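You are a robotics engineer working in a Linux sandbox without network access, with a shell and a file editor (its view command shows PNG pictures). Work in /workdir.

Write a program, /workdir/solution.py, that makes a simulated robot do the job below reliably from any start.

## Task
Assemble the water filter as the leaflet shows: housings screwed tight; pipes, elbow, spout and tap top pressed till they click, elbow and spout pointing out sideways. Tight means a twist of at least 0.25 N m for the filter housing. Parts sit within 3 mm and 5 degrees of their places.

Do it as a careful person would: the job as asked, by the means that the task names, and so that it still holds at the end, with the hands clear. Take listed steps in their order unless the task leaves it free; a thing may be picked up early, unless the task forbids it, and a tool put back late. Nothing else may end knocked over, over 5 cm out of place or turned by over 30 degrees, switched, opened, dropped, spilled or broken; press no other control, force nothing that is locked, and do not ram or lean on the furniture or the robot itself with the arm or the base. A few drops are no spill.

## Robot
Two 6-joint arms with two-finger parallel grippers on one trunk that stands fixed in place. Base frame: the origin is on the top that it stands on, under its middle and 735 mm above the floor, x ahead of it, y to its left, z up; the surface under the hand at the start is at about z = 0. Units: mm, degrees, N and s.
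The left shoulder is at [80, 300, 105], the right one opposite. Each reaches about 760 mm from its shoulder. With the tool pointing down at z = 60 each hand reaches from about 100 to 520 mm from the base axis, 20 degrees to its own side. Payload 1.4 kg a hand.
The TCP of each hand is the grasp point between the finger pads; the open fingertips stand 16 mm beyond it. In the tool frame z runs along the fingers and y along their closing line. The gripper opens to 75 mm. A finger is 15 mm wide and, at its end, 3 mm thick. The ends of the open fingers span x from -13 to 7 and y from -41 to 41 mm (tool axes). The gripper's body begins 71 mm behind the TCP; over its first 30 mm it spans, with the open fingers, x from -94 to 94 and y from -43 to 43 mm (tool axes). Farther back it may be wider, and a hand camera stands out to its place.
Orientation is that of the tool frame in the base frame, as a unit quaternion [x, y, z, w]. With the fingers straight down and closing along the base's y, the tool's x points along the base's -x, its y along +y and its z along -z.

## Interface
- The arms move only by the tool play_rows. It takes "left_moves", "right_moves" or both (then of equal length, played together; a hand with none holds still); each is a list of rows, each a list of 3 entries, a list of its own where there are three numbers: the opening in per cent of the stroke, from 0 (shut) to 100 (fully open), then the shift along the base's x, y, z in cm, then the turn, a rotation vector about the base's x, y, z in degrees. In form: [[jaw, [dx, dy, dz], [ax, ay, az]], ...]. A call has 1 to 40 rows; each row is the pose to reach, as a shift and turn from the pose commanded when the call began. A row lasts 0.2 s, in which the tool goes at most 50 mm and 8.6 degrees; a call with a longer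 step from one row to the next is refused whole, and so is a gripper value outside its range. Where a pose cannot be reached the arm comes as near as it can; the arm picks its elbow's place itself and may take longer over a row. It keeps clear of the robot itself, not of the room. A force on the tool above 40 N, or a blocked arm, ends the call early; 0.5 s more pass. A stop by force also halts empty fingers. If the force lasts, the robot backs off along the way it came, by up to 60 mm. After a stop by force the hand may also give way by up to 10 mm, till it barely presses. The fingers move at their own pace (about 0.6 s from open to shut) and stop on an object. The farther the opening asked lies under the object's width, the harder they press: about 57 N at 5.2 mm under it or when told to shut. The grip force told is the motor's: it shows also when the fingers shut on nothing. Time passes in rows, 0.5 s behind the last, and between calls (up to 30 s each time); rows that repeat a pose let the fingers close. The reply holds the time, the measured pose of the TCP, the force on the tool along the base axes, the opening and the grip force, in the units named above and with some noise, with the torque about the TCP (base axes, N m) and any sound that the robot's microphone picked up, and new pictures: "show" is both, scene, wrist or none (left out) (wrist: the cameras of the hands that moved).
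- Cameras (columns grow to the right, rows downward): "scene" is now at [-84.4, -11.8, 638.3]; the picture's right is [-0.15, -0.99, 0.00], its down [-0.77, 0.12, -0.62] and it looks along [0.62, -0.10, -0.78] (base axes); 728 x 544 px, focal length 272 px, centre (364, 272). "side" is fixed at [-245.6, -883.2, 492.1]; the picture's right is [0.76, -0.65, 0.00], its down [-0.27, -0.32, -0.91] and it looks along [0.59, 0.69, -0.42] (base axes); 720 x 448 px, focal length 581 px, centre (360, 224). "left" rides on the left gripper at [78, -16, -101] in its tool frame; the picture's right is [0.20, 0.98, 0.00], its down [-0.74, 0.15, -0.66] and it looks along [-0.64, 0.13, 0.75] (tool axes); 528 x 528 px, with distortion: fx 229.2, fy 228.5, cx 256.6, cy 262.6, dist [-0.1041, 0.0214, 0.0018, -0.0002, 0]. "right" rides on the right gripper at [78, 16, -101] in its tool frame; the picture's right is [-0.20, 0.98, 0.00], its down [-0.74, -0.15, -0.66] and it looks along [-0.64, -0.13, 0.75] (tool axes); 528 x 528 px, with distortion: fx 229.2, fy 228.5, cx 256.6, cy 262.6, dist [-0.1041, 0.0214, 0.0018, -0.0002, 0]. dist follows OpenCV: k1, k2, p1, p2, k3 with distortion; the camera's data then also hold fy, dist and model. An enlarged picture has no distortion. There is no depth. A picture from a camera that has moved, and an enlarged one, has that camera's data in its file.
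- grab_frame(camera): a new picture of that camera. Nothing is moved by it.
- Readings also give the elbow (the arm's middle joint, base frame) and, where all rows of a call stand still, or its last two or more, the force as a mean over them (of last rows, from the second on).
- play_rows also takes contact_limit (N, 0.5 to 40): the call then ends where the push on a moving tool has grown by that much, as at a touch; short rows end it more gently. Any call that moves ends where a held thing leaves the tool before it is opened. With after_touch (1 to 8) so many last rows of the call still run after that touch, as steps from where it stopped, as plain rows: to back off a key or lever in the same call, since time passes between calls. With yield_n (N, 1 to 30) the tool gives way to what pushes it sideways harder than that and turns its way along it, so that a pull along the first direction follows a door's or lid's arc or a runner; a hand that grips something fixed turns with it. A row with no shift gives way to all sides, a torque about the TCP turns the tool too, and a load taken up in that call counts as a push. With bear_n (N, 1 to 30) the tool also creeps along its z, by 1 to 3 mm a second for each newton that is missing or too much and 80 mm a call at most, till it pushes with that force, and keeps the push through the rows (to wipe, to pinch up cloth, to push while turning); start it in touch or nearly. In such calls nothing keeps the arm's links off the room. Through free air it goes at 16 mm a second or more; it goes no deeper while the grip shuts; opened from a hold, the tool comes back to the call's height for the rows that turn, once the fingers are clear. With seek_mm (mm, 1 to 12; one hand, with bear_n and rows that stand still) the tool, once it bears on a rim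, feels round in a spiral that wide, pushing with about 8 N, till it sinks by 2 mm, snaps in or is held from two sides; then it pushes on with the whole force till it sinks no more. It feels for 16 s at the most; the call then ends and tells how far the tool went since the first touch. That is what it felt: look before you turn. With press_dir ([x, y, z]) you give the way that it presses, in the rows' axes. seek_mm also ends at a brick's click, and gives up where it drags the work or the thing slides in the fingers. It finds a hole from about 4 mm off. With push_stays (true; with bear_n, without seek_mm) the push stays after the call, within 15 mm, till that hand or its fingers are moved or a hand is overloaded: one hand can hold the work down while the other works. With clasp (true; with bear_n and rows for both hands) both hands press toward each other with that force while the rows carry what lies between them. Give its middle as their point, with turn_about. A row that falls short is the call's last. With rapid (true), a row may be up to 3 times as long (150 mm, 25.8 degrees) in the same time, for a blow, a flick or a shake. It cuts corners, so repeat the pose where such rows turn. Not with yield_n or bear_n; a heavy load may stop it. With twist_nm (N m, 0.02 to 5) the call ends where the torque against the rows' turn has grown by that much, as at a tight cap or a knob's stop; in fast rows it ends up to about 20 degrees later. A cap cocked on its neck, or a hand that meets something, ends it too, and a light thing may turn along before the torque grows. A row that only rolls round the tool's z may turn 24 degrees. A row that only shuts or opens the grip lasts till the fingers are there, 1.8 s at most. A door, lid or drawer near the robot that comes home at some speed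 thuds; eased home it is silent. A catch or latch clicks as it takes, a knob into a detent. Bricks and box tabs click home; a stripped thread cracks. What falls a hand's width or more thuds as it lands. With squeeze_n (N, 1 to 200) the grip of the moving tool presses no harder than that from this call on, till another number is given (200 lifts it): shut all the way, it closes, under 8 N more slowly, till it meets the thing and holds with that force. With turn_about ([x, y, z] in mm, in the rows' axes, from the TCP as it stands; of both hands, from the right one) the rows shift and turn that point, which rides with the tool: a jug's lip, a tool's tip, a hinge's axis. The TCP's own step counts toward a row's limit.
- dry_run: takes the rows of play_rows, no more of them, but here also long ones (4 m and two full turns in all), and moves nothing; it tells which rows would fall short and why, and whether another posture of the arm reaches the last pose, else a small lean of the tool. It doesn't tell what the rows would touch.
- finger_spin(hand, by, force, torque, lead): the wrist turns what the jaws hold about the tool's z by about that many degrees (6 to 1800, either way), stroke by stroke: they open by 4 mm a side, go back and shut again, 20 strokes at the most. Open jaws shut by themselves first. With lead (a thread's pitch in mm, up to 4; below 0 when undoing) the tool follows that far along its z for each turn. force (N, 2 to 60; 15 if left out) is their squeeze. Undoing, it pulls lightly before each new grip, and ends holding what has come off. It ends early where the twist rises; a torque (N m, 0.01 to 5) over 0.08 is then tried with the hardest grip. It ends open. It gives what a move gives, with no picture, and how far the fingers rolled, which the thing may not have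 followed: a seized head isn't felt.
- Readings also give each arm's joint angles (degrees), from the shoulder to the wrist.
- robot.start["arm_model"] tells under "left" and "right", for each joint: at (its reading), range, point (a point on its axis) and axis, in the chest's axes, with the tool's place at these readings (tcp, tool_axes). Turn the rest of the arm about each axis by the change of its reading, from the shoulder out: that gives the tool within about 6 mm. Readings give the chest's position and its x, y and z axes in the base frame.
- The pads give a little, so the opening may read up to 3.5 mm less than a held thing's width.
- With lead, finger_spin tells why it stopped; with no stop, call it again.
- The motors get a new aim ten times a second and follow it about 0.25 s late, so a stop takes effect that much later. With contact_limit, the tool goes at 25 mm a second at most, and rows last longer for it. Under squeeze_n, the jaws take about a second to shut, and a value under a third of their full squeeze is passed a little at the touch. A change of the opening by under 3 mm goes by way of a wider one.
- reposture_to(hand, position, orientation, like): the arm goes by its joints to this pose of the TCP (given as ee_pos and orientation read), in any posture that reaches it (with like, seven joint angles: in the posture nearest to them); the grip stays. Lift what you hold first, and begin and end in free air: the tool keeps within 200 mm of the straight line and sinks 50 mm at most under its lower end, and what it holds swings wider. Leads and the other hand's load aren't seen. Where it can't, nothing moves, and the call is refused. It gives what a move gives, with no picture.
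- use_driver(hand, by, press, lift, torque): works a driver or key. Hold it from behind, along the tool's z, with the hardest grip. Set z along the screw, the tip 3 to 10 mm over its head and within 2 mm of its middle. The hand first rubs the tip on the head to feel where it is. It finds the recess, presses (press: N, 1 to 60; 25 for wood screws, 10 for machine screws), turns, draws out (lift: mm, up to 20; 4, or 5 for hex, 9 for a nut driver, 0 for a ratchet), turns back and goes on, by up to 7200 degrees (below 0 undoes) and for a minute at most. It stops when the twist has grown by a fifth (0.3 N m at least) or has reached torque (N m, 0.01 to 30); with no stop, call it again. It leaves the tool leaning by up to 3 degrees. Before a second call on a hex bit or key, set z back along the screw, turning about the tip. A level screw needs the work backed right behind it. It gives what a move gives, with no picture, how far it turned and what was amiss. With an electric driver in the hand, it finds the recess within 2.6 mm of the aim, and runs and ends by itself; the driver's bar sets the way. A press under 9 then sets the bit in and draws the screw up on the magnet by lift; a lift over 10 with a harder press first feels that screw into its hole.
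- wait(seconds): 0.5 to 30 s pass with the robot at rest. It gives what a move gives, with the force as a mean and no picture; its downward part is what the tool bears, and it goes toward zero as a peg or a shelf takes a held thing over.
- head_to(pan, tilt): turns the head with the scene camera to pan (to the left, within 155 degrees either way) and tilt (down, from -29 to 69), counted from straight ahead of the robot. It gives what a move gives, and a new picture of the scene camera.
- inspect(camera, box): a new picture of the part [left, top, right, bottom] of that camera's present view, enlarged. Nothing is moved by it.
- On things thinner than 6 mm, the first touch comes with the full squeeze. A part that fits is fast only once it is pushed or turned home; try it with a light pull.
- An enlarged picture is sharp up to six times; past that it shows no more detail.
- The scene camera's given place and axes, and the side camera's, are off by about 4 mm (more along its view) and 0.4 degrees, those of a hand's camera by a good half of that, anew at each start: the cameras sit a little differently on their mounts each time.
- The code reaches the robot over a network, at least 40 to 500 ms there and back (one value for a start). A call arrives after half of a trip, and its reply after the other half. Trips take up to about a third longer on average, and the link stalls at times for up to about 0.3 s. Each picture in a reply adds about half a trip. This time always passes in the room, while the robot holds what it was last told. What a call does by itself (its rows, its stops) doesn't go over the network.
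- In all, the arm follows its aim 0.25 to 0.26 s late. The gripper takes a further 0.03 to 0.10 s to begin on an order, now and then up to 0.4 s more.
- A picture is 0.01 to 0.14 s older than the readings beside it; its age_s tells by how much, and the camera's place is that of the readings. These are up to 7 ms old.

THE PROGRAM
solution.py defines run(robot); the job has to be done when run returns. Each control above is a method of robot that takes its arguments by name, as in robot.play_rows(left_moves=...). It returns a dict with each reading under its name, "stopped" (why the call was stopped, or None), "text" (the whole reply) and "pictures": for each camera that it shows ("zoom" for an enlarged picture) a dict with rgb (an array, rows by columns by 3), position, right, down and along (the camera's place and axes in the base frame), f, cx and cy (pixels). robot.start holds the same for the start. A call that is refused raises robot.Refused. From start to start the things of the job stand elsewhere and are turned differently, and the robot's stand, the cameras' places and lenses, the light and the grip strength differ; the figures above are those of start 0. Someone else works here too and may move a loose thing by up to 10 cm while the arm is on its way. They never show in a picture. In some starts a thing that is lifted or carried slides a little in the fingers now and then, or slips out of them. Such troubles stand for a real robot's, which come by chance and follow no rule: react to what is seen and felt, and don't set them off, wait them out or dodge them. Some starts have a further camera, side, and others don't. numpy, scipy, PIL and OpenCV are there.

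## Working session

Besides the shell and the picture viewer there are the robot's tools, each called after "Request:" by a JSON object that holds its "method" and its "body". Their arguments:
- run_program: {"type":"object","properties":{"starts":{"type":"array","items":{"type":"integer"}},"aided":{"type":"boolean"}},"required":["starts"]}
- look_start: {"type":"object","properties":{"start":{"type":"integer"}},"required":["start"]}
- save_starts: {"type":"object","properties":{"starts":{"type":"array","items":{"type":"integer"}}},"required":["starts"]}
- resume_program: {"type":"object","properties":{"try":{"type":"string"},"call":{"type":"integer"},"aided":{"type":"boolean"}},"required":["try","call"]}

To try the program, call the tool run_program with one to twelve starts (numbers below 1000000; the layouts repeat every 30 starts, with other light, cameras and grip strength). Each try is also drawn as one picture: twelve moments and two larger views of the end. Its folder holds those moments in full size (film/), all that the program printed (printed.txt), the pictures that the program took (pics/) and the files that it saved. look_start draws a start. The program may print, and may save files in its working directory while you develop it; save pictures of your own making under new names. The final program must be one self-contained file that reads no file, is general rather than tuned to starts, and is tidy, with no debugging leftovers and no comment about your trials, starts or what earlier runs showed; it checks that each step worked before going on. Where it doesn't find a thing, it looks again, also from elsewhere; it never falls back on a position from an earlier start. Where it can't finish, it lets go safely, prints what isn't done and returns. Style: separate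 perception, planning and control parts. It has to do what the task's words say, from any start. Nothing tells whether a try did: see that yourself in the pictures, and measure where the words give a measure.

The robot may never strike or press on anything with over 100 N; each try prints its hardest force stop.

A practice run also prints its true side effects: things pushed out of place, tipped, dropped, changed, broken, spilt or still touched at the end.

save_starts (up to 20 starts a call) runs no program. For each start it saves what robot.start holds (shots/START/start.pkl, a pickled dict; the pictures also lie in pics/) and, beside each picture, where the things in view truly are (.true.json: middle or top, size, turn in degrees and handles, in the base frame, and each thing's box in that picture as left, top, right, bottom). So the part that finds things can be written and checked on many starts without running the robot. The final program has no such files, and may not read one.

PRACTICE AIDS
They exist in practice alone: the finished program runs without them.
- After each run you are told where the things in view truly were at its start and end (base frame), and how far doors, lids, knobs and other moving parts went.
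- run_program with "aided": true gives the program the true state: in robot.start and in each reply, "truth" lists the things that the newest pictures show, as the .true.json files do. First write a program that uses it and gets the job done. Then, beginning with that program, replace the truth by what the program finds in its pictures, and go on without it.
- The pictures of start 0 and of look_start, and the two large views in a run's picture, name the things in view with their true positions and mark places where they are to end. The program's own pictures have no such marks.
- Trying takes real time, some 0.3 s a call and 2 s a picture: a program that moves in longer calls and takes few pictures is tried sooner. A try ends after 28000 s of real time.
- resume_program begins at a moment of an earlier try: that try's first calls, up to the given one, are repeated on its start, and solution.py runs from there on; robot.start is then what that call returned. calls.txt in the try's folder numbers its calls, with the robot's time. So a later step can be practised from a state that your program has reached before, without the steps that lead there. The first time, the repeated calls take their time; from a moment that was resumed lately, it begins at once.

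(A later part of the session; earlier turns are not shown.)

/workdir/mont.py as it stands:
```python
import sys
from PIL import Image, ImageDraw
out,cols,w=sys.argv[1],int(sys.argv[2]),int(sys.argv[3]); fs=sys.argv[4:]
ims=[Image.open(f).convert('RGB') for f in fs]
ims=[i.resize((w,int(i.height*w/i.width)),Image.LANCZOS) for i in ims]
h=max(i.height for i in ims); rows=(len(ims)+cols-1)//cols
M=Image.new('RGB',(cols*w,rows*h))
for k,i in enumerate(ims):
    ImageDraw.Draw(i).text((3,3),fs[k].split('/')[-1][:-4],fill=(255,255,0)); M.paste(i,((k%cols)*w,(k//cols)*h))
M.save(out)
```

Request:
{"method": "run_program", "body": {"starts": [9,2]}}

```text
start 9: the program ran to its end; ended at 745 s after 337 calls; force stops 0; side effects: none; picture: runs/013_start9/film.png
truly, at the start (base frame, mm): filter base middle [245.0, -9.0, 40.0], turned -18.0 degrees; red seal ring middle [270.0, -223.0, 23.0], turned -90.0 degrees; white sediment cartridge middle [229.0, 145.0, 62.0], turned 65.0 degrees; grey top guide middle [532.0, 401.0, 24.0], turned 75.0 degrees; red seal ring middle [270.0, -308.0, 23.0], turned -90.0 degrees; black carbon cartridge middle [245.0, 481.0, 50.0], turned 107.0 degrees; grey top guide middle [475.0, 411.0, 24.0], turned -161.0 degrees; red seal ring middle [270.0, -393.0, 23.0], turned -90.0 degrees; orange resin cartridge middle [151.0, 376.0, 18.0], turned 91.0 degrees; grey top guide middle [232.0, 266.0, 24.0], turned -90.0 degrees; chrome trim ring middle [232.0, -461.0, 13.0], turned -73.0 degrees; filter housing middle [529.0, 279.0, 72.0], turned -91.0 degrees; filter housing middle [393.0, 482.0, 60.0], turned -17.0 degrees; filter housing middle [513.0, 167.0, 72.0], turned 179.0 degrees; blue link pipe middle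 [389.0, -328.0, 30.0], turned -74.0 degrees; blue link pipe middle [419.0, -496.0, 18.0], turned -28.0 degrees
truly, at the end (base frame, mm): filter base middle [237.0, -9.0, 40.0], turned -24.0 degrees; red seal ring middle [147.0, 59.0, 45.0], turned -100.0 degrees; white sediment cartridge middle [145.0, 59.0, 92.0], turned 56.0 degrees; grey top guide middle [532.0, 401.0, 24.0], turned 75.0 degrees; red seal ring middle [270.0, -308.0, 23.0], turned -90.0 degrees; black carbon cartridge middle [245.0, 481.0, 50.0], turned 107.0 degrees; grey top guide middle [475.0, 411.0, 24.0], turned -161.0 degrees; red seal ring middle [270.0, -393.0, 23.0], turned -90.0 degrees; orange resin cartridge middle [151.0, 376.0, 18.0], turned 91.0 degrees; grey top guide middle [143.0, 60.0, 144.0], turned 79.0 degrees; chrome trim ring middle [232.0, -462.0, 13.0], turned -73.0 degrees; filter housing middle [529.0, 279.0, 72.0], turned -91.0 degrees; filter housing middle [145.0, 60.0, 107.0], turned -136.0 degrees; filter housing middle [513.0, 167.0, 72.0], turned 179.0 degrees; blue link pipe middle [389.0, -328.0, 30.0], turned -74.0 degrees; blue link pipe middle [419.0, -496.0, 18.0], turned -28.0 degrees

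start 2: the program ran to its end; ended at 688 s after 394 calls; force stops 0; side effects: none; picture: runs/013_start2/film.png
truly, at the start (base frame, mm): filter base middle [350.0, 102.0, 43.0], turned -90.0 degrees; red seal ring middle [270.0, -123.0, 23.0], turned -90.0 degrees; white sediment cartridge middle [541.0, 506.0, 62.0], turned -109.0 degrees; grey top guide middle [338.0, 464.0, 24.0], turned 71.0 degrees; red seal ring middle [270.0, -208.0, 23.0], turned -90.0 degrees; black carbon cartridge middle [228.0, 129.0, 62.0], turned -123.0 degrees; grey top guide middle [226.0, 213.0, 24.0], turned -158.0 degrees; red seal ring middle [270.0, -293.0, 23.0], turned -90.0 degrees; orange resin cartridge middle [152.0, 415.0, 18.0], turned 90.0 degrees; grey top guide middle [443.0, 593.0, 12.0], turned -28.0 degrees; chrome trim ring middle [464.0, -305.0, 18.0], turned -170.0 degrees; filter housing middle [188.0, 339.0, 60.0], turned -23.0 degrees; filter housing middle [537.0, 195.0, 72.0], turned 128.0 degrees; filter housing middle [535.0, 423.0, 72.0], turned -173.0 degrees; blue link pipe middle [188.0, -150.0, 18.0], turned 125.0 degrees; blue link pipe middle [434.0, -239.0, 30.0], turned 7.0 degrees
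truly, at the end (base frame, mm): filter base middle [351.0, 103.0, 43.0], turned -90.0 degrees; red seal ring middle [379.0, 212.0, 49.0], turned 89.0 degrees; white sediment cartridge middle [379.0, 213.0, 97.0], turned -78.0 degrees; grey top guide middle [338.0, 464.0, 24.0], turned 71.0 degrees; red seal ring middle [270.0, -208.0, 23.0], turned -90.0 degrees; black carbon cartridge middle [228.0, 129.0, 62.0], turned -123.0 degrees; grey top guide middle [379.0, 213.0, 149.0], turned 140.0 degrees; red seal ring middle [270.0, -293.0, 23.0], turned -90.0 degrees; orange resin cartridge middle [152.0, 415.0, 18.0], turned 90.0 degrees; grey top guide middle [443.0, 593.0, 12.0], turned -28.0 degrees; chrome trim ring middle [464.0, -305.0, 18.0], turned -170.0 degrees; filter housing middle [188.0, 339.0, 60.0], turned -23.0 degrees; filter housing middle [379.0, 212.0, 111.0], turned 114.0 degrees; filter housing middle [535.0, 423.0, 72.0], turned -173.0 degrees; blue link pipe middle [188.0, -150.0, 18.0], turned 125.0 degrees; blue link pipe middle [434.0, -239.0, 30.0], turned 7.0 degrees
```

```bash
cd /workdir && W=210 ./L 013_start9 | awk '/STEP 9/,0' | grep -v "glide\|   sight" | head -120
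```

```text
STEP 9 housing [call 114 t 288 cpu 29 mem 374]
  leg left 0.84 final tilt 45 > 45 w 54.80 at [395.0 483.7 61.1] [call 114 t 288 cpu 29 mem 374]
   look prior 0.45 110.94 ()
   part moved [-1.63 3.92 -3.85] 0.92
   gripped 54.70 of 54.80
   slipped? (0.42 0.42) (0.42 0.44 0.43 0.43)
   held 0.42 [0.04 0.49 -0.64] [0.29 -0.73 -0.33] #59
  onward 0.28 final
   held 0.47 [0.57 0.17 -0.73] [-0.01 -0.29 -0.01] #60
  at [1.99 1.59 117.5]
   slipped? (0.33 0.33) (0.33 0.26 0.30 0.15)
   held 0.33 [0.08 -0.30 -0.28] [-0.06 -0.08 0.15] #62
  at [1.39 1.23 17.3]
  entered [-2.12 -0.56 8.98] of 12.30
  push 5.00 [-3.25 -0.84 8.51] read [2.60 -2.30 8.70] 54.70
  stroke left 1.93 157.50 tilt 15.00 z 100.07
  SITS housi 0.20 [2.06 -0.23 0.75 0.33] free 0.34 [-1.37 -0.50 10.6 0.06] z 0.33 [10.2 0.03] #65
   gripped 54.40 of 54.80
   turn 30 lag 0.36 off [-1.09 -0.34 -0.84] F [-0.55 0.69 -1.92] T [-0.16 -0.19 -0.01] [-0.03 0.14 0.10] 54.40
   turn 60 lag 0.36 off [-0.69 -0.35 -1.17] F [-1.31 2.99 -3.44] T [-0.80 -0.40 -0.03] [-0.24 -0.03 0.15] 54.40
   turn 90 lag 0.47 off [-1.27 -0.33 -1.77] F [0.34 2.12 -2.04] T [-0.50 -0.01 -0.06] [0.25 0.00 0.14] 54.40
   turn 120 lag 0.37 off [-1.05 -0.13 -1.98] F [0.59 -0.99 0.32] T [0.37 0.11 -0.04] [0.35 0.02 0.11] 54.40
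   turn 150 lag 0.49 off [-0.37 -0.20 -1.90] F [-0.79 0.88 -1.34] T [-0.19 -0.20 0.01] [-0.27 -0.09 0.09] 54.40
   turn 157 lag 0.35 off [-0.67 -0.16 -2.01] F [0.27 0.18 -0.56] T [0.02 0.04 -0.02] [-0.14 -0.12 0.04] 54.40
  SITS housi 0.20 [1.61 0.43 2.07 0.50] free 0.33 [-1.28 -0.39 8.62 0.12] z 0.32 [8.40 0.13] #67
   gripped 54.20 of 54.80
   turn 187 lag -0.02 off [0.60 -2.29 -0.05] F [-0.91 3.53 -4.10] T [-0.89 -0.29 -0.12] [0.22 0.03 0.13] 54.20
   turn 217 lag -0.35 off [0.22 -3.13 -0.25] F [-1.55 4.40 -4.51] T [-1.10 -0.45 -0.04] [0.37 0.05 0.12] 54.20
   turn 248 lag -0.43 off [-1.64 -3.28 -0.66] F [0.54 2.61 -2.55] T [-0.53 0.00 -0.04] [0.45 0.09 0.04] 54.20
   turn 277 lag -0.28 off [-2.78 -2.38 -0.95] F [0.98 -1.19 0.19] T [0.52 0.09 -0.05] [0.52 -0.05 0.17] 54.20
   turn 308 lag -0.39 off [-3.97 -0.56 -0.88] F [0.79 -0.01 -1.21] T [0.08 -0.03 -0.01] [0.16 -0.08 0.14] 54.20
   turn 315 lag -0.52 off [-3.90 0.11 -0.85] F [0.56 -0.20 -1.28] T [0.09 -0.07 0.03] [0.12 -0.12 0.08] 54.20
  SITS housi 0.24 [-0.02 0.58 1.50 0.02] free 0.32 [-1.42 -0.55 7.59 0.13] z 0.31 [7.20 0.13] #70
   gripped 54.40 of 54.80
   turn 346 lag -0.95 off [0.98 -1.23 0.05] F [-1.50 2.25 -3.56] T [-0.60 -0.36 -0.05] [-0.10 0.05 0.15] 54.40
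   turn 376 lag -0.99 off [-0.51 -2.15 -0.04] F [0.06 3.63 -4.05] T [-0.92 -0.10 -0.11] [-0.21 -0.08 0.05] 54.40
   turn 407 lag -1.69 off [-2.24 -2.04 -0.67] F [1.55 -0.15 -0.67] T [0.20 0.27 0.02] [0.31 -0.30 0.13] 54.40
   turn 437 lag -1.62 off [-3.81 -1.62 -0.83] F [2.33 -0.80 -0.11] T [0.39 0.36 -0.03] [-0.42 -0.39 0.13] 54.40
   turn 467 lag -1.65 off [-4.72 -0.04 -1.12] F [3.15 -2.26 0.92] T [0.72 0.52 -0.06] [-0.23 -0.20 0.09] 54.40
   turn 474 lag -1.79 off [-4.82 0.61 -1.19] F [3.26 -1.95 0.64] T [0.59 0.54 -0.04] [-0.28 -0.31 0.09] 54.40
  SITS housi 0.24 [-0.67 0.82 1.28 0.60] free 0.32 [-2.36 0.99 6.87 0.18] z 0.27 [5.98 0.56] #72
   gripped 54.50 of 54.80
   turn 505 lag -0.67 off [0.71 -0.33 0.34] F [-1.60 0.59 -2.68] T [-0.18 -0.34 0.04] [0.23 -0.08 0.13] 54.50
   turn 535 lag -0.91 off [-1.19 -1.35 0.28] F [-0.47 2.79 -3.94] T [-0.74 -0.23 -0.01] [-0.11 -0.41 0.15] 54.50
   turn 566 lag -1.34 off [-3.03 -1.06 -0.35] F [2.24 0.25 -1.40] T [0.03 0.39 0.01] [0.25 -0.39 0.03] 54.50
   turn 596 lag -1.97 off [-4.55 -0.71 -0.87] F [3.28 -1.29 -0.01] T [0.46 0.58 0.06] [-0.62 -0.84 0.11] 54.50
   turn 626 lag -1.35 off [-4.33 1.89 -0.73] F [4.70 -4.19 1.74] T [1.16 0.94 -0.08] [-0.90 -0.57 0.15] 54.50
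   turn 634 lag -2.01 off [-4.75 2.03 -0.84] F [4.93 -4.67 2.08] T [1.26 1.00 0.01] [-0.90 -0.70 0.09] 54.50
  SITS housi 0.20 [0.26 2.53 -0.01 0.90] free 0.31 [-2.17 2.74 5.34 0.23] z 0.28 [4.69 1.04] #74
   gripped 54.30 of 54.80
   turn 665 lag -0.58 off [0.69 0.47 0.79] F [-0.76 1.21 -3.44] T [-0.40 -0.18 -0.04] [0.09 -0.25 0.11] 54.30
   turn 695 lag -0.65 off [-1.09 -0.56 0.40] F [0.37 3.85 -4.74] T [-1.07 -0.07 -0.11] [-0.22 -0.19 0.10] 54.30
   turn 725 lag -1.40 off [-2.08 0.10 0.04] F [1.40 1.44 -2.87] T [-0.40 0.22 0.03] [0.22 -0.65 0.17] 54.30
   turn 756 lag -1.84 off [-3.04 0.64 -0.15] F [3.16 -0.81 -1.07] T [0.23 0.63 0.05] [-0.62 -0.90 0.06] 54.30
   turn 786 lag -1.76 off [-3.14 2.26 -0.53] F [4.16 -4.29 1.47] T [1.13 0.90 -0.01] [-1.02 -0.81 0.12] 54.30
   turn 793 lag -1.47 off [-3.24 1.85 -0.16] F [3.75 -2.87 0.27] T [0.75 0.76 -0.02] [-0.85 -0.70 0.12] 54.60
  SITS housi 0.31 [-1.17 -0.32 3.47 0.07] free 0.32 [-1.67 -0.68 4.20 0.15] z 0.31 [3.47 0.07] #77
   gripped 54.50 of 54.80
   turn 825 lag -2.38 off [-0.44 -0.26 0.12] F [-0.55 2.90 -4.01] T [-0.81 -0.22 -0.06] [0.04 -0.31 0.10] 54.50
   turn 856 lag -2.77 off [-1.56 -0.34 -0.10] F [-0.33 4.95 -5.34] T [-1.38 -0.25 -0.03] [0.41 -0.42 0.14] 54.50
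   turn 885 lag -2.54 off [-2.54 0.35 -0.79] F [2.18 1.01 -1.85] T [-0.23 0.39 -0.04] [0.15 -0.45 0.13] 54.50
   turn 916 lag -3.48 off [-3.63 0.48 -1.53] F [3.93 -3.09 1.66] T [0.95 0.82 0.03] [-0.63 -0.86 0.09] 54.50
   turn 946 lag -3.32 off [-3.38 1.91 -1.67] F [4.72 -5.89 3.57] T [1.63 1.04 -0.04] [-0.98 -0.95 0.02] 54.50
   turn 954 lag -3.12 off [-3.70 1.44 -1.43] F [3.60 -3.60 1.65] T [0.99 0.72 -0.01] [-0.96 -0.79 0.08] 54.50
  SITS housi 0.31 [-1.65 1.51 2.82 0.31] free 0.32 [-1.90 1.37 3.17 0.34] z 0.30 [2.82 0.40] #79
   gripped 54.70 of 54.80
   turn 984 lag -0.42 off [0.94 -0.75 -0.07] F [-1.80 0.31 -2.10] T [-0.08 -0.36 0.05] [-0.19 -0.15 0.13] 54.70
   turn 1014 lag -0.52 off [-1.00 -1.69 -0.32] F [-0.09 3.19 -3.56] T [-0.80 -0.14 -0.05] [0.08 -0.11 0.07] 54.70
   turn 1044 lag -0.79 off [-2.45 -1.39 -0.62] F [1.53 1.66 -2.21] T [-0.35 0.21 -0.02] [0.10 -0.40 0.11] 54.70
   turn 1075 lag -1.55 off [-3.98 -0.65 -1.49] F [3.31 -2.36 1.12] T [0.78 0.62 0.02] [-0.28 -0.55 0.09] 54.70
   TEXT 202 (stopped in row 6 (left hand): the torque grew by the amount asked; the commanded pose is now the measured one)
   stopped at 1093 [0.03 0.08 -0.11]
   twist 0.20 [-0.50 -0.20 -0.17] [0.07 0.28 -0.11] [-0.02 0.02 0.23] 54.50
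   twist 0.35 [0.21 0.18 0.04] [0.00 0.01 -0.08] [0.01 -0.03 0.45] 54.50
   twist 0.50 [-0.36 0.08 0.14] [0.04 -0.00 -0.62] [-0.18 -0.06 0.44] 54.50
   twist 0.65 [0.43 0.34 -0.14] [-0.07 -0.03 -0.77] [-0.05 -0.03 0.57] 54.50
   relaxed at 1095
STEP 14 elbow [call 210 t 532 cpu 34 mem 374]
   look prior 0.00 -48.34 ()
   not there #80
 TROUBLE there is no way to bring the elbow to its place [call 213 t 546 cpu 34 mem 374]
   tiles #81
survey (hous[531,281,73]0.58 hous[514,169,74]0.57 oran[155,378,18]0.83 seal[274,-390,22]0.86 seal[274,-305,22]0.85 link[393,-326,30]0.65 link[424,-494,18]0.54 tap[457,-440,23]0.67 blac[249,484,50]0.92 spou[432,
   look prior 0.69 59.23 ((0.69 58.85) (0.39 14.28))
   part moved [3.27 -2.00 -0.48] 2.94
 TROUBLE there is no way to bring the elbow to its place [call 227 t 572 cpu 39 mem 374]
   tiles #90
survey (hous[531,281,73]0.58 hous[514,169,74]0.57 oran[155,378,18]0.83 seal[274,-390,22]0.86 seal[274,-305,22]0.85 link[393,-326,30]0.65 link[424,-494,18]0.54 tap[457,-440,23]0.67 blac[249,484,50]0.92 spou[432,
   look prior 0.78 79.04 ((0.78 79.24) (0.41 17.84))
   part moved [0.20 2.15 -0.30] 1.35
 TROUBLE there is no way to bring the elbow to its place [call 241 t 594 cpu 43 mem 374]
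   tiles #99
survey (hous[531,281,73]0.58 hous[514,169,74]0.57 oran[155,378,18]0.83 seal[274,-390,22]0.86 seal[274,-305,22]0.85 link[393,-326,30]0.65 link[424,-494,18]0.54 tap[457,-440,23]0.67 blac[249,484,50]0.92 spou[432,
   look prior 0.72 67.31 ((0.69 62.52))
   part moved [-0.97 -0.15 0.78] 3.06
 TROUBLE there is no way to bring the elbow to its place [call 255 t 616 cpu 46 mem 374]
   tiles #108
survey (hous[531,281,73]0.58 hous[514,169,74]0.57 oran[155,378,18]0.83 seal[274,-390,22]0.86 seal[274,-305,22]0.85 link[393,-326,30]0.65 link[424,-494,18]0.54 tap[457,-440,23]0.67 blac[249,484,50]0.92 spou[432,
   look prior 0.65 55.64 ((0.65 55.29))
   part moved [0.89 -1.37 -0.65] 4.21
 TROUBLE there is no way to bring the elbow to its place [call 269 t 642 cpu 49 mem 374]
   tiles #117
survey (hous[531,281,73]0.58 hous[514,169,74]0.57 oran[155,378,18]0.83 seal[274,-390,22]0.86 seal[274,-305,22]0.85 link[393,-326,30]0.65 link[424,-494,18]0.54 tap[457,-440,23]0.67 blac[249,484,50]0.92 spou[432,
   look prior 0.75 73.06 ((0.75 72.13))
   part moved [-0.26 0.75 -0.91] 0.65
 TROUBLE there is no way to bring the elbow to its place [call 283 t 664 cpu 51 mem 374]
   tiles #126
survey (hous[531,281,73]0.58 hous[514,169,74]0.57 oran[155,378,18]0.83 seal[274,-390,22]0.86 seal[274,-305,22]0.85 link[393,-326,30]0.65 link[424,-494,18]0.54 tap[457,-440,23]0.67 blac[249,484,50]0.92 spou[432,
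   look prior 0.76 75.36 ((0.76 75.08))
   part moved [1.21 -0.82 0.73] 1.18
 TROUBLE there is no way to bring the elbow to its place [call 297 t 685 cpu 54 mem 374]
   tiles #135
survey (hous[531,281,73]0.58 hous[514,169,74]0.57 oran[155,378,18]0.83 seal[274,-390,22]0.86 seal[274,-305,22]0.85 link[393,-326,30]0.65 link[424,-494,18]0.54 tap[457,-440,23]0.67 blac[249,484,50]0.92 spou[432,
   look prior 0.77 75.25 ((0.76 74.51) (0.38 13.31))
   part moved [-1.38 1.42 0.15] 0.86
 TROUBLE there is no way to bring the elbow to its place [call 311 t 706 cpu 57 mem 374]
   tiles #144
survey (hous[531,281,73]0.58 hous[514,169,74]0.57 oran[155,378,18]0.83 seal[274,-390,22]0.86 seal[274,-305,22]0.85 link[393,-326,30]0.65 link[424,-494,18]0.54 tap[457,-440,23]0.67 blac[249,484,50]0.92 spou[432,
   look prior 0.70 64.66 ((0.72 66.58))
   part moved [0.75 -0.81 -0.03] 1.80
```

View /workdir/runs/013_start9/film.png

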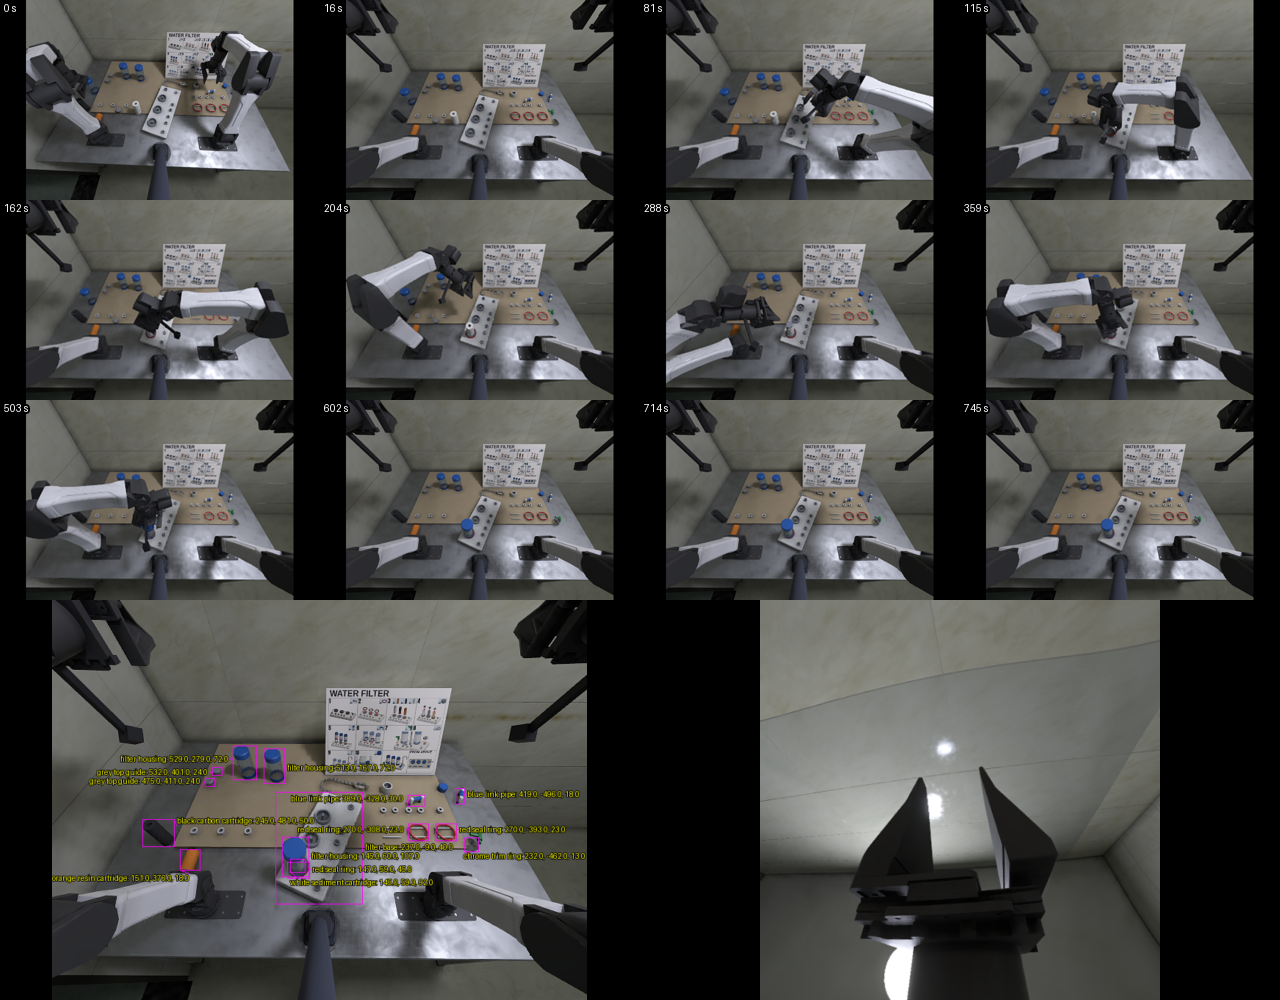

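```bash
cd /workdir && W=170 ./L 013_start2 | awk '/STEP 9/,0' | grep -v "glide\|   sight\|^survey" | awk '/   turn/{n++; if(n%3) next} {print}' | head -120
```

```text
STEP 9 housing [call 85 t 185 cpu 29 mem 387]
  leg left 1.48 final tilt 45 > 45 w 54.80 at [539.2 194.2 73.0] [call 85 t 185 cpu 29 mem 387]
   look prior 0.44 103.02 ()
   part moved [-1.04 1.84 -2.63] 0.21
   gripped 54.70 of 54.80
   slipped? (0.44 0.44) (0.44 0.44 0.21 0.25)
   held 0.44 [-0.52 -1.22 1.00] [-0.05 -0.04 0.23] #45
  onward 0.29 final
   slipped? (0.44 0.44) (0.44 0.45 0.44 0.44)
   held 0.44 [0.27 0.60 0.39] [-0.02 -0.09 0.04] #46
  at [0.43 -0.86 122.8]
   slipped? (0.32 0.32) (0.34 0.34 0.28 0.34)
   held 0.32 [-0.45 -0.48 0.28] [0.14 0.51 0.03] #48
  at [0.03 -0.88 17.9]
  entered [0.50 0.69 9.26] of 12.30
  push 5.00 [0.47 -0.00 7.00] read [-1.50 0.60 8.80] 54.70
  push 5.00 [0.45 -0.09 6.80] read [-2.00 0.30 8.60] 54.70
  stroke left 2.03 157.50 tilt 15.00 z 91.83
  SITS housi 0.21 [-1.00 1.94 0.45 0.68] free 0.35 [1.72 -1.69 10.7 0.83] z 0.31 [9.82 1.24] #51
   gripped 54.40 of 54.80
   turn 90 lag 0.17 off [-1.88 1.18 -2.61] F [4.32 0.83 1.87] T [-0.20 1.14 -0.09] [0.23 0.09 0.14] 54.40
   turn 157 lag 0.12 off [1.42 1.33 -2.74] F [1.43 1.04 0.46] T [-0.31 0.46 -0.05] [0.07 -0.72 0.14] 54.40
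  SITS housi 0.26 [-1.12 2.45 0.39 0.62] free 0.38 [2.26 -2.05 8.71 0.41] z 0.29 [8.01 1.07] #53
   gripped 54.40 of 54.80
   turn 248 lag -0.50 off [1.31 -1.75 1.09] F [1.96 1.81 -1.16] T [-0.33 0.55 -0.11] [0.25 0.07 0.16] 54.40
   turn 316 lag -1.11 off [-0.76 -2.78 0.81] F [1.73 2.19 -1.52] T [-0.40 0.40 -0.03] [-0.29 -0.73 0.11] 54.40
  SITS housi 0.24 [-0.05 0.97 0.85 0.65] free 0.35 [1.71 -1.59 7.63 0.97] z 0.31 [6.75 1.00] #55
   gripped 54.70 of 54.80
   turn 407 lag -0.76 off [1.14 -1.43 0.58] F [3.11 1.00 -0.04] T [-0.15 0.88 -0.05] [0.06 -0.07 0.12] 54.70
   turn 475 lag -1.17 off [-0.97 -2.14 0.52] F [1.26 1.78 -1.67] T [-0.35 0.27 0.04] [0.02 -0.70 0.12] 54.70
  SITS housi 0.24 [0.47 0.20 0.47 0.98] free 0.36 [1.86 -1.59 6.21 0.71] z 0.30 [5.41 1.04] #57
   gripped 54.80 of 54.80
   turn 565 lag -0.11 off [1.58 -2.05 0.96] F [0.91 3.12 -1.95] T [-0.65 0.28 -0.18] [0.11 -0.45 0.12] 54.80
   turn 633 lag -0.78 off [-0.02 -2.24 0.97] F [-1.44 2.23 -3.57] T [-0.47 -0.38 0.06] [-0.38 -0.71 0.06] 54.50
  SITS housi 0.31 [1.18 -0.15 2.70 0.84] free 0.39 [2.21 -1.70 4.82 0.44] z 0.31 [4.12 1.08] #59
   gripped 55.00 of 54.80
   turn 724 lag -1.01 off [0.53 -0.27 0.83] F [0.97 1.11 -1.78] T [-0.29 0.26 0.03] [0.30 -0.10 0.11] 54.90
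   turn 791 lag -0.71 off [0.11 -1.06 0.80] F [-0.88 1.41 -2.99] T [-0.32 -0.23 0.04] [-0.20 -0.71 0.10] 54.90
  SITS housi 0.35 [1.51 -1.33 3.45 0.66] free 0.40 [2.10 -1.70 3.58 0.42] z 0.33 [3.36 0.95] #61
   gripped 54.90 of 54.80
   turn 882 lag -0.92 off [1.42 -1.15 1.38] F [-0.08 1.59 -2.66] T [-0.36 -0.00 -0.01] [0.24 -0.17 0.09] 54.90
   turn 950 lag -0.98 off [-0.31 -1.84 1.41] F [-2.37 2.02 -4.40] T [-0.44 -0.64 0.09] [-0.06 -0.69 0.09] 54.80
  SITS housi 0.35 [1.53 -1.30 2.12 0.78] free 0.41 [2.16 -1.72 2.27 0.42] z 0.33 [1.77 1.10] #63
   gripped 54.80 of 54.80
   turn 1040 lag -0.16 off [1.85 -1.44 1.45] F [1.44 1.51 -1.55] T [-0.27 0.43 -0.12] [0.17 -0.11 0.05] 54.80
   TEXT 174 (stopped in row 6 (left hand): the torque grew by the amount asked; the commanded pose is now the measured one)
   stopped at 1091 [-0.07 -0.59 0.05]
   twist 0.20 [-0.01 0.55 -0.01] [-0.01 -0.07 -0.01] [-0.03 -0.70 0.38] 54.40
   twist 0.35 [-0.00 -0.81 0.10] [-0.01 -0.05 -0.42] [-0.13 -0.60 0.35] 54.40
   twist 0.50 [-0.21 0.42 -0.09] [0.01 0.11 -0.45] [-0.16 -0.22 0.63] 54.40
   twist 0.65 [0.32 -0.09 0.31] [-0.03 -0.09 -0.71] [-0.01 0.23 0.48] 54.60
   relaxed at 1093
   TEXT 182 (left hand out of reach, approached as far as the arm can: row 3 (row 3: joint 4 at its end (1 is at the shoulder); short by 6.0 mm and 0.0 degrees))
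 TROUBLE the left arm fell short of a pose [call 183 t 385 cpu 34 mem 387]
   tiles #64
STEP 14 elbow [call 195 t 391 cpu 35 mem 387]
  leg right 27.71 stop tilt 2 > 0 w 33.40 at [465.1 -204.2 19.7] [call 208 t 424 cpu 37 mem 387]
   look prior 0.64 45.55 ((0.63 45.16))
   part moved [-0.97 1.73 0.12] 4.31
   gripped 32.40 of 33.40
   slipped? (0.47 0.47) (0.51 0.52 0.47 0.32)
   held 0.47 [0.10 -0.93 -0.15] [-0.13 0.31 0.52] #79
  onward 24.02 stop
   slipped? (0.44 0.51) (0.57 0.52 0.47 0.32)
   held 0.51 [-0.35 -1.05 1.77] [0.35 7.41 -1.43] #80
  leg right 27.59 stop tilt 0 > 0 w 33.40 at [174.0 -5.27 7.70] [call 222 t 454 cpu 40 mem 387]
   look prior 0.68 58.17 ((0.69 59.47) (0.58 34.64))
   part moved [-0.73 0.41 2.84] 5.92
   gripped 32.00 of 33.40
   slipped? (0.40 0.40) (0.41 0.27 0.26 0.32)
   held 0.40 [-2.02 -1.71 -1.04] [1.29 6.56 -1.70] #82
  onward 24.75 stop
   slipped? (0.38 0.38) (0.38 0.36 0.27 0.37)
   held 0.38 [-0.57 0.82 0.37] [2.74 0.87 0.95] #83
  leg right 28.65 stop tilt 15 > 15 w 33.40 at [472.2 -46.4 20.8] [call 236 t 479 cpu 44 mem 387]
   look prior 0.72 61.38 ((0.73 62.02) (0.39 7.35))
   part moved [0.94 -0.25 -2.14] 5.83
   gripped 32.20 of 33.40
   slipped? (0.40 0.39) (0.40 0.35 0.18 0.18)
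   held 0.40 [-0.97 -0.61 0.42] [-0.57 -0.68 1.21] #85
  onward 24.17 stop
   slipped? (0.47 0.46) (0.46 0.43 0.46 0.26)
   held 0.47 [0.17 -0.41 0.16] [0.74 0.86 -0.27] #86
  leg right 27.62 stop tilt 0 > 0 w 33.40 at [176.3 -1.82 10.3] [call 250 t 504 cpu 48 mem 387]
   look prior 0.67 57.58 ((0.69 59.39))
   part moved [-3.19 0.62 0.27] 5.65
   gripped 32.30 of 33.40
   slipped? (0.45 0.45) (0.45 0.52 0.49 0.25)
   held 0.45 [0.38 -0.25 -0.04] [0.15 -0.46 -0.29] #88
  onward 25.28 stop
   slipped? (0.52 0.52) (0.52 0.52 0.53 0.46)
   held 0.52 [0.05 0.01 0.17] [0.41 0.20 0.23] #89
  leg right 17.83 stop tilt 29 > 59 w 33.40 at [325.5 -377.7 10.7] [call 263 t 530 cpu 52 mem 387]
   look prior 0.70 60.98 ((0.67 56.58) (0.59 32.20))
   part moved [0.15 0.14 -2.05] 14.77
  leg right 28.38 stop tilt 15 > 0 w 33.40 at [325.6 -377.5 8.61] [call 266 t 537 cpu 53 mem 387]
   look prior 0.80 79.76 ((0.73 68.39) (0.43 20.74))
   part moved [-0.29 -1.87 -1.93] 12.72
  leg right 23.26 stop tilt 24 > 67 w 33.40 at [325.3 -379.4 6.68] [call 268 t 541 cpu 53 mem 387]
   look prior 0.80 75.49 ((0.56 29.23) (0.44 13.06))
   part moved [-0.52 0.12 0.46] 12.05
 TROUBLE the elbow cannot be brought to its place [call 270 t 544 cpu 54 mem 387]
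   tiles #93
   look prior 0.66 54.17 ((0.63 49.26))
   part moved [3.86 2.85 -0.51] 12.05
 TROUBLE there is no way to bring the elbow to its place [call 284 t 561 cpu 55 mem 387]
   tiles #102
  leg right 19.94 stop tilt 30 > 60 w 33.40 at [328.7 -376.4 6.62] [call 296 t 568 cpu 56 mem 387]
   look prior 0.73 64.36 ((0.71 61.73) (0.54 26.59))
   part moved [-3.84 -1.59 1.63] 13.23
 TROUBLE the elbow cannot be brought to its place [call 298 t 576 cpu 57 mem 387]
   tiles #111
   look prior 0.68 54.58 ((0.66 53.38))
   part moved [5.67 4.68 -2.26] 10.44
 TROUBLE there is no way to bring the elbow to its place [call 312 t 592 cpu 58 mem 387]
   tiles #120
  leg right 23.17 stop tilt 22 > 67 w 33.40 at [330.5 -373.4 6.00] [call 324 t 599 cpu 59 mem 387]
   look prior 0.82 78.69 ((0.75 71.08) (0.52 24.27))
   part moved [-5.25 -5.94 0.18] 9.38
 TROUBLE the elbow cannot be brought to its place [call 326 t 610 cpu 60 mem 387]
```

```bash
cd /workdir && W=170 ./L 013_start9 | awk '/STEP 9/{exit} {print}' | grep -v "   sight" | head -120
```

```text
   tiles #1
survey (hous[531,281,73]0.58 hous[514,169,74]0.57 hous[395,484,61]0.51 oran[155,378,18]0.83 seal[274,-220,22]0.88 seal[274,-390,22]0.86 seal[274,-305,22]0.85 elbo[313,-46
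STEP 0 seal ring [call 14 t 16 cpu 17 mem 374]
  leg right 5.21 final tilt 0 > 1 w 59.00 at [274.1 -220.2 21.8] [call 28 t 90 cpu 20 mem 374]
   look prior 0.86 228.22 ((0.85 226.70))
   part moved [1.80 -0.42 0.54] 0.40
   glide [-1.57 -0.43 -1.51] dq [0.03 0.27 0.16 -0.09 0.04 0.03]
   glide [0.29 -0.22 -0.44] dq [-0.07 -0.22 0.29 0.41 -0.06 0.13]
   gripped 57.50 of 59.00
   held 0.66 [-0.47 -1.61 -0.73] [2.14 -0.20 -0.16] #16
  onward 2.05 final
   slipped? (0.62 0.62) (0.61 0.61 0.61 0.62)
   held 0.62 [-0.09 0.32 -0.41] [3.89 -0.30 0.04] #17
  at [0.80 -2.26 31.6]
   glide [-0.39 -0.29 -3.26] dq [0.15 0.25 0.33 0.39 0.27 0.17]
   held 0.65 [-0.08 -0.29 -0.05] [-0.47 -0.10 -0.05] #19
  at [-0.04 -0.79 18.9]
   glide [0.03 0.29 4.13] dq [-0.10 -0.44 -0.27 -0.42 -0.24 -0.39]
  entered [-0.05 0.37 17.5] of 16.90
  push 4.00 [2.21 -0.91 12.4] read [-0.30 1.10 1.90] 57.50
  down [1.49 -0.40 3.99]
  SITS seal  0.70 [0.77 -0.07 -0.98 0.62] free 0.57 [0.70 -0.05 -1.84 5.11] z 0.70 [-1.05 0.16] #22
STEP 3 white sediment cartridge [call 46 t 132 cpu 22 mem 374]
  leg right 1.40 final tilt 30 > 30 w 36.00 at [232.2 147.7 62.9] [call 46 t 132 cpu 22 mem 374]
   look prior 0.70 124.82 ((0.70 124.92))
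   part moved [1.64 0.34 -1.47] 0.82
   glide [-0.62 -0.92 3.07] dq [-0.04 -0.31 -0.23 -0.58 -0.08 0.37]
   glide [-0.20 1.75 2.16] dq [0.12 -0.14 -0.13 0.22 0.15 -0.01]
   gripped 34.60 of 36.00
   held 0.69 [-1.41 -1.06 0.57] [-0.37 0.06 0.04] #24
  onward 0.14 final
   held 0.68 [0.17 -0.50 0.21] [-0.09 0.22 0.03] #25
  at [0.63 -2.73 34.6]
   glide [-0.09 -1.04 -2.32] dq [-0.03 -0.05 0.37 0.12 -0.04 -0.03]
   held 0.67 [-0.09 -0.21 0.13] [-0.02 0.01 -0.02] #27
  at [0.25 -1.58 26.6]
   glide [-0.35 0.55 1.60] dq [-0.02 -0.15 -0.54 -0.48 -0.21 0.00]
  entered [-0.68 0.31 22.2] of 24.10
  push 4.00 [1.36 -0.33 16.0] read [-1.70 -2.00 -1.20] 34.50
  down [0.17 -0.04 1.24]
  SITS white 0.60 [-0.22 -0.13 -0.49 0.39] free 0.59 [-0.04 0.57 -0.78 0.41] z 0.59 [-0.61 0.32] #30
STEP 6 top guide [call 64 t 169 cpu 23 mem 374]
  leg right 4.29 final tilt 37 > 37 w 32.00 at [235.8 269.1 23.4] [call 64 t 169 cpu 24 mem 374]
   look prior 0.76 72.91 ((0.78 75.89))
   part moved [1.34 0.18 -0.43] 0.57
   glide [0.44 1.73 6.67] dq [-0.05 -0.46 0.33 -0.03 -0.26 -0.09]
 TROUBLE the fingers met something on their way [call 68 t 181 cpu 25 mem 374]
   tiles #32
survey (hous[531,281,73]0.58 hous[514,169,74]0.57 hous[395,484,61]0.51 oran[155,378,18]0.83 seal[274,-390,22]0.86 seal[274,-305,22]0.85 elbo[313,-462,7]0.66 link[393,-326
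  leg left 1.77 final tilt 30 > 29 w 32.00 at [237.1 269.2 22.9] [call 93 t 234 cpu 27 mem 374]
   look prior 0.76 82.08 ((0.75 80.35) (0.41 16.18))
   part moved [-3.44 0.18 0.76] 0.43
   glide [-1.59 1.83 -1.72] dq [-0.05 0.11 0.50 0.20 0.01 -0.16]
   glide [0.23 -0.58 0.12] dq [0.06 0.56 -0.43 -0.33 -0.17 0.11]
   gripped 30.50 of 32.00
   held 0.77 [1.06 0.06 0.83] [-0.30 0.01 -0.91] #47
  onward 0.14 final
   held 0.72 [-0.28 -0.25 -0.39] [-0.56 0.05 -0.30] #48
   support 0.64 [0.03 -0.43 90.5] #50
  at [-0.90 2.46 21.3]
   glide [0.85 0.58 -0.24] dq [0.14 -0.32 0.28 0.34 0.14 0.09]
   held 0.72 [-0.27 -0.01 -0.38] [-0.02 0.01 -0.02] #51
   support 0.72 [-0.12 -0.37 90.5] #53
  at [1.22 1.11 14.4]
   glide [-0.98 0.19 -0.26] dq [-0.22 0.01 -0.09 -0.28 0.24 -0.39]
  entered [-1.11 0.03 5.75] of 9.50
  down [-1.53 -0.63 4.73]
  SITS top g 0.42 [0.35 -0.93 0.12 0.26] free 0.60 [0.41 0.40 10.4 5.06] z 0.56 [10.6 0.08] #55
  SITS top g 0.69 [0.74 1.15 -0.50 0.34] free 0.67 [1.20 0.96 -0.82 0.58] z 0.68 [-0.42 0.24] #57
```

```bash
cd /workdir
cat build.py; cat exp/plan1.py; cat src/s10_geometry.py | sed -n 1,184p
```

```text
"""python3 build.py dev|final : writes solution.py"""
import sys,glob,re
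dev=sys.argv[1]=='dev'; out=[]
for f in sorted(glob.glob('/workdir/src/s[0-9]*.py')):
    lines=open(f).read().split('\n')
    lines=[l for l in lines if not re.match(r'from s\d+_\w+ import \*',l)]
    if dev: lines=[("import sys; sys.path.insert(0,'/workdir/src'); "+l) if l.startswith('from devlog') else l for l in lines]
    else: lines=[l for l in lines if not l.rstrip().endswith('#DEV')]
    out.append('\n'.join(lines).strip('\n'))
text='\n\n\n'.join(out)+'\n'
if dev:
    text="import os\nfor _k in ('OMP','OPENBLAS'): os.environ[_k+'_NUM_THREADS']='1'\n"+text+"cv2.setNumThreads(1)\n"
    for extra in sys.argv[2:]: text+='\n'+open(extra).read()
compile(text,'solution.py','exec'); open('/workdir/solution.py','w').write(text); print(len(text.split('\n')),'lines')
from surv import *
from s60_grasps import *
K={k.name:k for k,_ in STEPS}
class A:
    def __init__(s,h): s.hand,s.q=h,PARKED
    def kinematics(s): return Kinematics(s.hand,np.eye(4),np.zeros(6))
def world(s):
    board,B,parts=pickle.load(open(f'/workdir/exp/world{s}.pkl','rb')); W=World(board); W.parts=[Part(K[n],T) for n,T in parts]; W.set_base(B); return W
if __name__=='__main__':
  arms={h:A(h) for h in HANDS}
  for s in map(int,sys.argv[1:]):
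    W=world(s); out=[]; t00=time.time()
    for kind,place in STEPS:
        best=None; t0=time.time()
        for p in W.loose(kind):
            leg=Router(W,arms,p,W.base@place).best()
            if leg and (best is None or leg.cost<best[0].cost): best=(leg,p)
            if leg and leg.final: break
        if best is None:
            ps=W.loose(kind); why='none' if not ps else ('take' if not Router(W,arms,ps[0],W.base@place).can_take() else 'route')
            out.append(f'{kind.name[:4]}:X{why}')
            if ps: ps[0].place=place; W.set_base(W.base)
            continue
        leg,p=best; d=''
        for n in range(4):
            tl=lambda T:angle_between((T@leg.T)[:3,2],-EZ)/DEG
            d+=f"{leg.hand[0].upper()}{leg.cost:.0f}({tl(leg.source):.0f}>{tl(leg.target):.0f})"
            if leg.final: break
            p.T=leg.target
            if not leg.seated:
                R=min((turn(2,y)@r@e for r in kind.rests for y in np.arange(72)*5*DEG for e in kind.twins),key=lambda R:kind.apart(pose(R[:3,:3],p.T[:3,3]),p.T)[1])
                m=p.middle; p.T=lifted(set_on_floor(kind,pose(R[:3,:3])@pose(position=-kind.shape.middle)),np.r_[m[:2],W.floor(m)])
            leg=Router(W,arms,p,W.base@place).best()
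            if leg is None: d+='X'; break
        out.append(f'{kind.name[:4]}:{d}'); p.place=place; W.set_base(W.base)
    print(s,f"base {W.base[:2,3].round()} yaw {math.atan2(W.base[1,0],W.base[0,0])/DEG:.0f}",' '.join(out),f'{time.time()-t00:.0f}s',flush=True)
import contextlib
import copy
import functools
import itertools
import math
import re
import time  #DEV

import cv2
import numpy as np
from scipy.spatial import ConvexHull
from scipy.spatial.transform import Rotation

# ======================================================================================
# GEOMETRY: poses are 4 x 4 matrices in millimetres; most helpers take stacks of them.
# ======================================================================================

DEG = math.pi / 180.0
EX, EY, EZ = np.eye(3)


def unit(v):
    v = np.asarray(v, float)
    return v / np.maximum(np.linalg.norm(v, axis=-1, keepdims=True), 1e-12)


def norm(v):
    return np.linalg.norm(v, axis=-1)


def pose(rotation=None, position=None):
    rotation = np.eye(3) if rotation is None else np.asarray(rotation, float)
    position = np.zeros(3) if position is None else np.asarray(position, float)
    out = np.zeros(np.broadcast_shapes(rotation.shape[:-2], position.shape[:-1]) + (4, 4))
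    out[..., :3, :3], out[..., :3, 3], out[..., 3, 3] = rotation, position, 1.0
    return out


def shift(x=0.0, y=0.0, z=0.0):
    return pose(position=np.stack(np.broadcast_arrays(x, y, z), -1))


def turn(axis, angle):
    """Rotation about the coordinate axis 0, 1 or 2."""
    angle = np.asarray(angle, float)
    out = np.zeros(angle.shape + (4, 4))
    i, j = (axis + 1) % 3, (axis + 2) % 3
    out[..., axis, axis] = out[..., 3, 3] = 1.0
    out[..., i, i] = out[..., j, j] = np.cos(angle)
    out[..., j, i], out[..., i, j] = np.sin(angle), -np.sin(angle)
    return out


def inverse(T):
    Rt = np.swapaxes(T[..., :3, :3], -1, -2)
    return pose(Rt, -(Rt @ T[..., :3, 3:])[..., 0])


def apply(T, points):
    """Points (n, 3) moved by one pose or by a stack of poses."""
    points = np.asarray(points, float)
    if points.ndim == 1:
        return T[..., :3, :3] @ points + T[..., :3, 3]
    return points @ np.swapaxes(T[..., :3, :3], -1, -2) + T[..., None, :3, 3]


def exp_rotation(vector):
    return cv2.Rodrigues(np.asarray(vector, float))[0]


def log_rotation(R):
    return Rotation.from_matrix(R).as_rotvec()


def nudged(T, step):
    """The pose shifted by step[:3] and turned about its own origin by step[3:], in outer axes."""
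    return pose(exp_rotation(step[3:]) @ T[:3, :3], T[:3, 3] + step[:3])


def difference(A, B):
    """The step with nudged(B, step) == A."""
    return np.r_[A[:3, 3] - B[:3, 3], log_rotation(A[:3, :3] @ B[:3, :3].T)]


def between(A, B, share):
    return nudged(A, difference(B, A) * share)


def lifted(T, vector):
    return pose(T[..., :3, :3], T[..., :3, 3] + vector)


def angle_between(a, b):
    return np.arccos(np.clip(np.sum(unit(a) * unit(b), -1), -1.0, 1.0))


def wrap(angle):
    return (angle + math.pi) % (2 * math.pi) - math.pi


def frame_along(z, x_hint=EX):
    """A rotation whose third column is z and whose first lies toward x_hint."""
    z = unit(z)
    x = x_hint - z * (z @ x_hint)
    if norm(x) < 1e-6:
        x = np.cross(z, EY if abs(z[1]) < 0.9 else EX)
    x = unit(x)
    return np.stack([x, np.cross(z, x), z], 1)


# ======================================================================================
# KINEMATICS: joints are (yaw, shoulder, elbow, pitch, swing, roll) in radians.
# ======================================================================================

HANDS = ("left", "right")
ARM_FOOT = {"left": np.array([60.0, 300.0, 0.0]), "right": np.array([60.0, -300.0, 0.0])}
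LINKS = [(20.0, 0.0, 105.0), (0.0, 0.0, 264.0), (-60.0, 0.0, 245.0), (0.0, 0.0, 74.0), (0.0, 0.0, 0.0)]
WRIST_TO_TCP = np.array([44.0, 0.0, 166.3])
LINK_MASSES = [(1, (0, 0, 132), 1.3), (2, (-50, 0, 130), 1.0), (3, (0, 0, 50), 0.45), (4, (0, 0, 10), 0.4), (5, (0, 0, 80), 0.7)]
JOINT_AXES = (2, 1, 1, 1, 0, 2)
JOINT_LOW = np.array([-145.0, -88.0, 2.0, -88.0, -88.0, -118.0]) * DEG
JOINT_HIGH = np.array([145.0, 118.0, 175.0, 88.0, 88.0, 118.0]) * DEG


def other(hand):
    return "left" if hand == "right" else "right"


def link_frames(hand, q):
    """The frames behind each of the six joints, and the tool frame."""
    q = np.asarray(q, float)
    frames = [pose(position=ARM_FOOT[hand]) @ turn(2, q[..., 0])]
    for k in range(1, 6):
        frames.append(frames[-1] @ (pose(position=LINKS[k - 1]) @ turn(JOINT_AXES[k], q[..., k])))
    return frames + [frames[-1] @ pose(position=WRIST_TO_TCP)]


def forward(hand, q):
    return link_frames(hand, q)[-1]


def solve_joints(hand, T, offsets=0.0):
    """Joints for tool poses, and how far they stay from their limits (below 0: out of reach).
    offsets: by how much the joints truly stand beyond their readings."""
    R = T[..., :3, :3]
    wrist = T[..., :3, 3] - R @ WRIST_TO_TCP - ARM_FOOT[hand]
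    yaw = np.arctan2(wrist[..., 1], wrist[..., 0])
    M = turn(2, -yaw)[..., :3, :3] @ R
    pitch = np.arctan2(M[..., 0, 2], M[..., 2, 2])
    swing = np.arcsin(np.clip(-M[..., 1, 2], -1.0, 1.0))
    roll = np.arctan2(M[..., 1, 0], M[..., 1, 1])
    radius = np.hypot(wrist[..., 0], wrist[..., 1])
    out = radius - LINKS[0][0] - LINKS[3][2] * np.sin(pitch)
    up = wrist[..., 2] - LINKS[0][2] - LINKS[3][2] * np.cos(pitch)
    upper, fore = LINKS[1][2], math.hypot(LINKS[2][0], LINKS[2][2])
    cosine = (out ** 2 + up ** 2 - upper ** 2 - fore ** 2) / (2 * upper * fore)
    bend = np.arccos(np.clip(cosine, -1.0, 1.0))
    shoulder = np.arctan2(out, up) - np.arctan2(fore * np.sin(bend), upper + fore * np.cos(bend))
    elbow = bend + math.atan2(-LINKS[2][0], LINKS[2][2])
    q = np.stack([yaw, shoulder, elbow, wrap(pitch - shoulder - elbow), swing, roll], -1) - offsets
    bend = np.where(cosine < 1.0, np.minimum(bend, bend + q[..., 2] - elbow), 0.0)
    margin = np.minimum(q - JOINT_LOW, JOINT_HIGH - q).min(-1)
    margin = np.minimum(margin, np.minimum(bend - 14 * DEG, (radius - 60.0) / 200.0))
    return q, np.minimum(margin, (76 * DEG - np.abs(swing)))


def joint_effects(hand, q, point):
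    """How a point that rides with the tool moves (mm) and turns for each joint's motion: 6 x 6."""
    frames = link_frames(hand, q)
    axes = np.array([frame[:3, axis] for frame, axis in zip(frames, JOINT_AXES)])
    return np.c_[np.cross(axes, point - np.array([frame[:3, 3] for frame in frames[:6]])), axes].T


def gravity_torques(hand, q):
    """The torque (N m) that the arm's own weight puts on each joint."""
    frames, torques = link_frames(hand, q), np.zeros(6)
    for link, centre, mass in LINK_MASSES:
        lift = joint_effects(hand, q, apply(frames[link], centre))[2]
        torques[:link + 1] -= 9.81e-3 * mass * lift[:link + 1]
    return torques


def pose_from_reading(reading, hand):
    return pose(Rotation.from_quat(reading[hand + "_orientation"]).as_matrix(), reading[hand + "_ee_pos"])
```

```bash
cd /workdir && ls runs/013_start2/dbg | tail -3; ls runs/013_start2/ck runs/013_start9/ck; python3 mont.py v/m.png 4 320 runs/013_start9/dbg/{080,089,098,107}.jpg runs/013_start2/dbg/{078,079,081,082,084,085,090,091}.jpg
```

```text
170.jpg
171.jpg
172.jpg
runs/013_start2/ck:
14.pkl
195.pkl
45.pkl
62.pkl
85.pkl

runs/013_start9/ck:
114.pkl
14.pkl
210.pkl
46.pkl
64.pkl
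```

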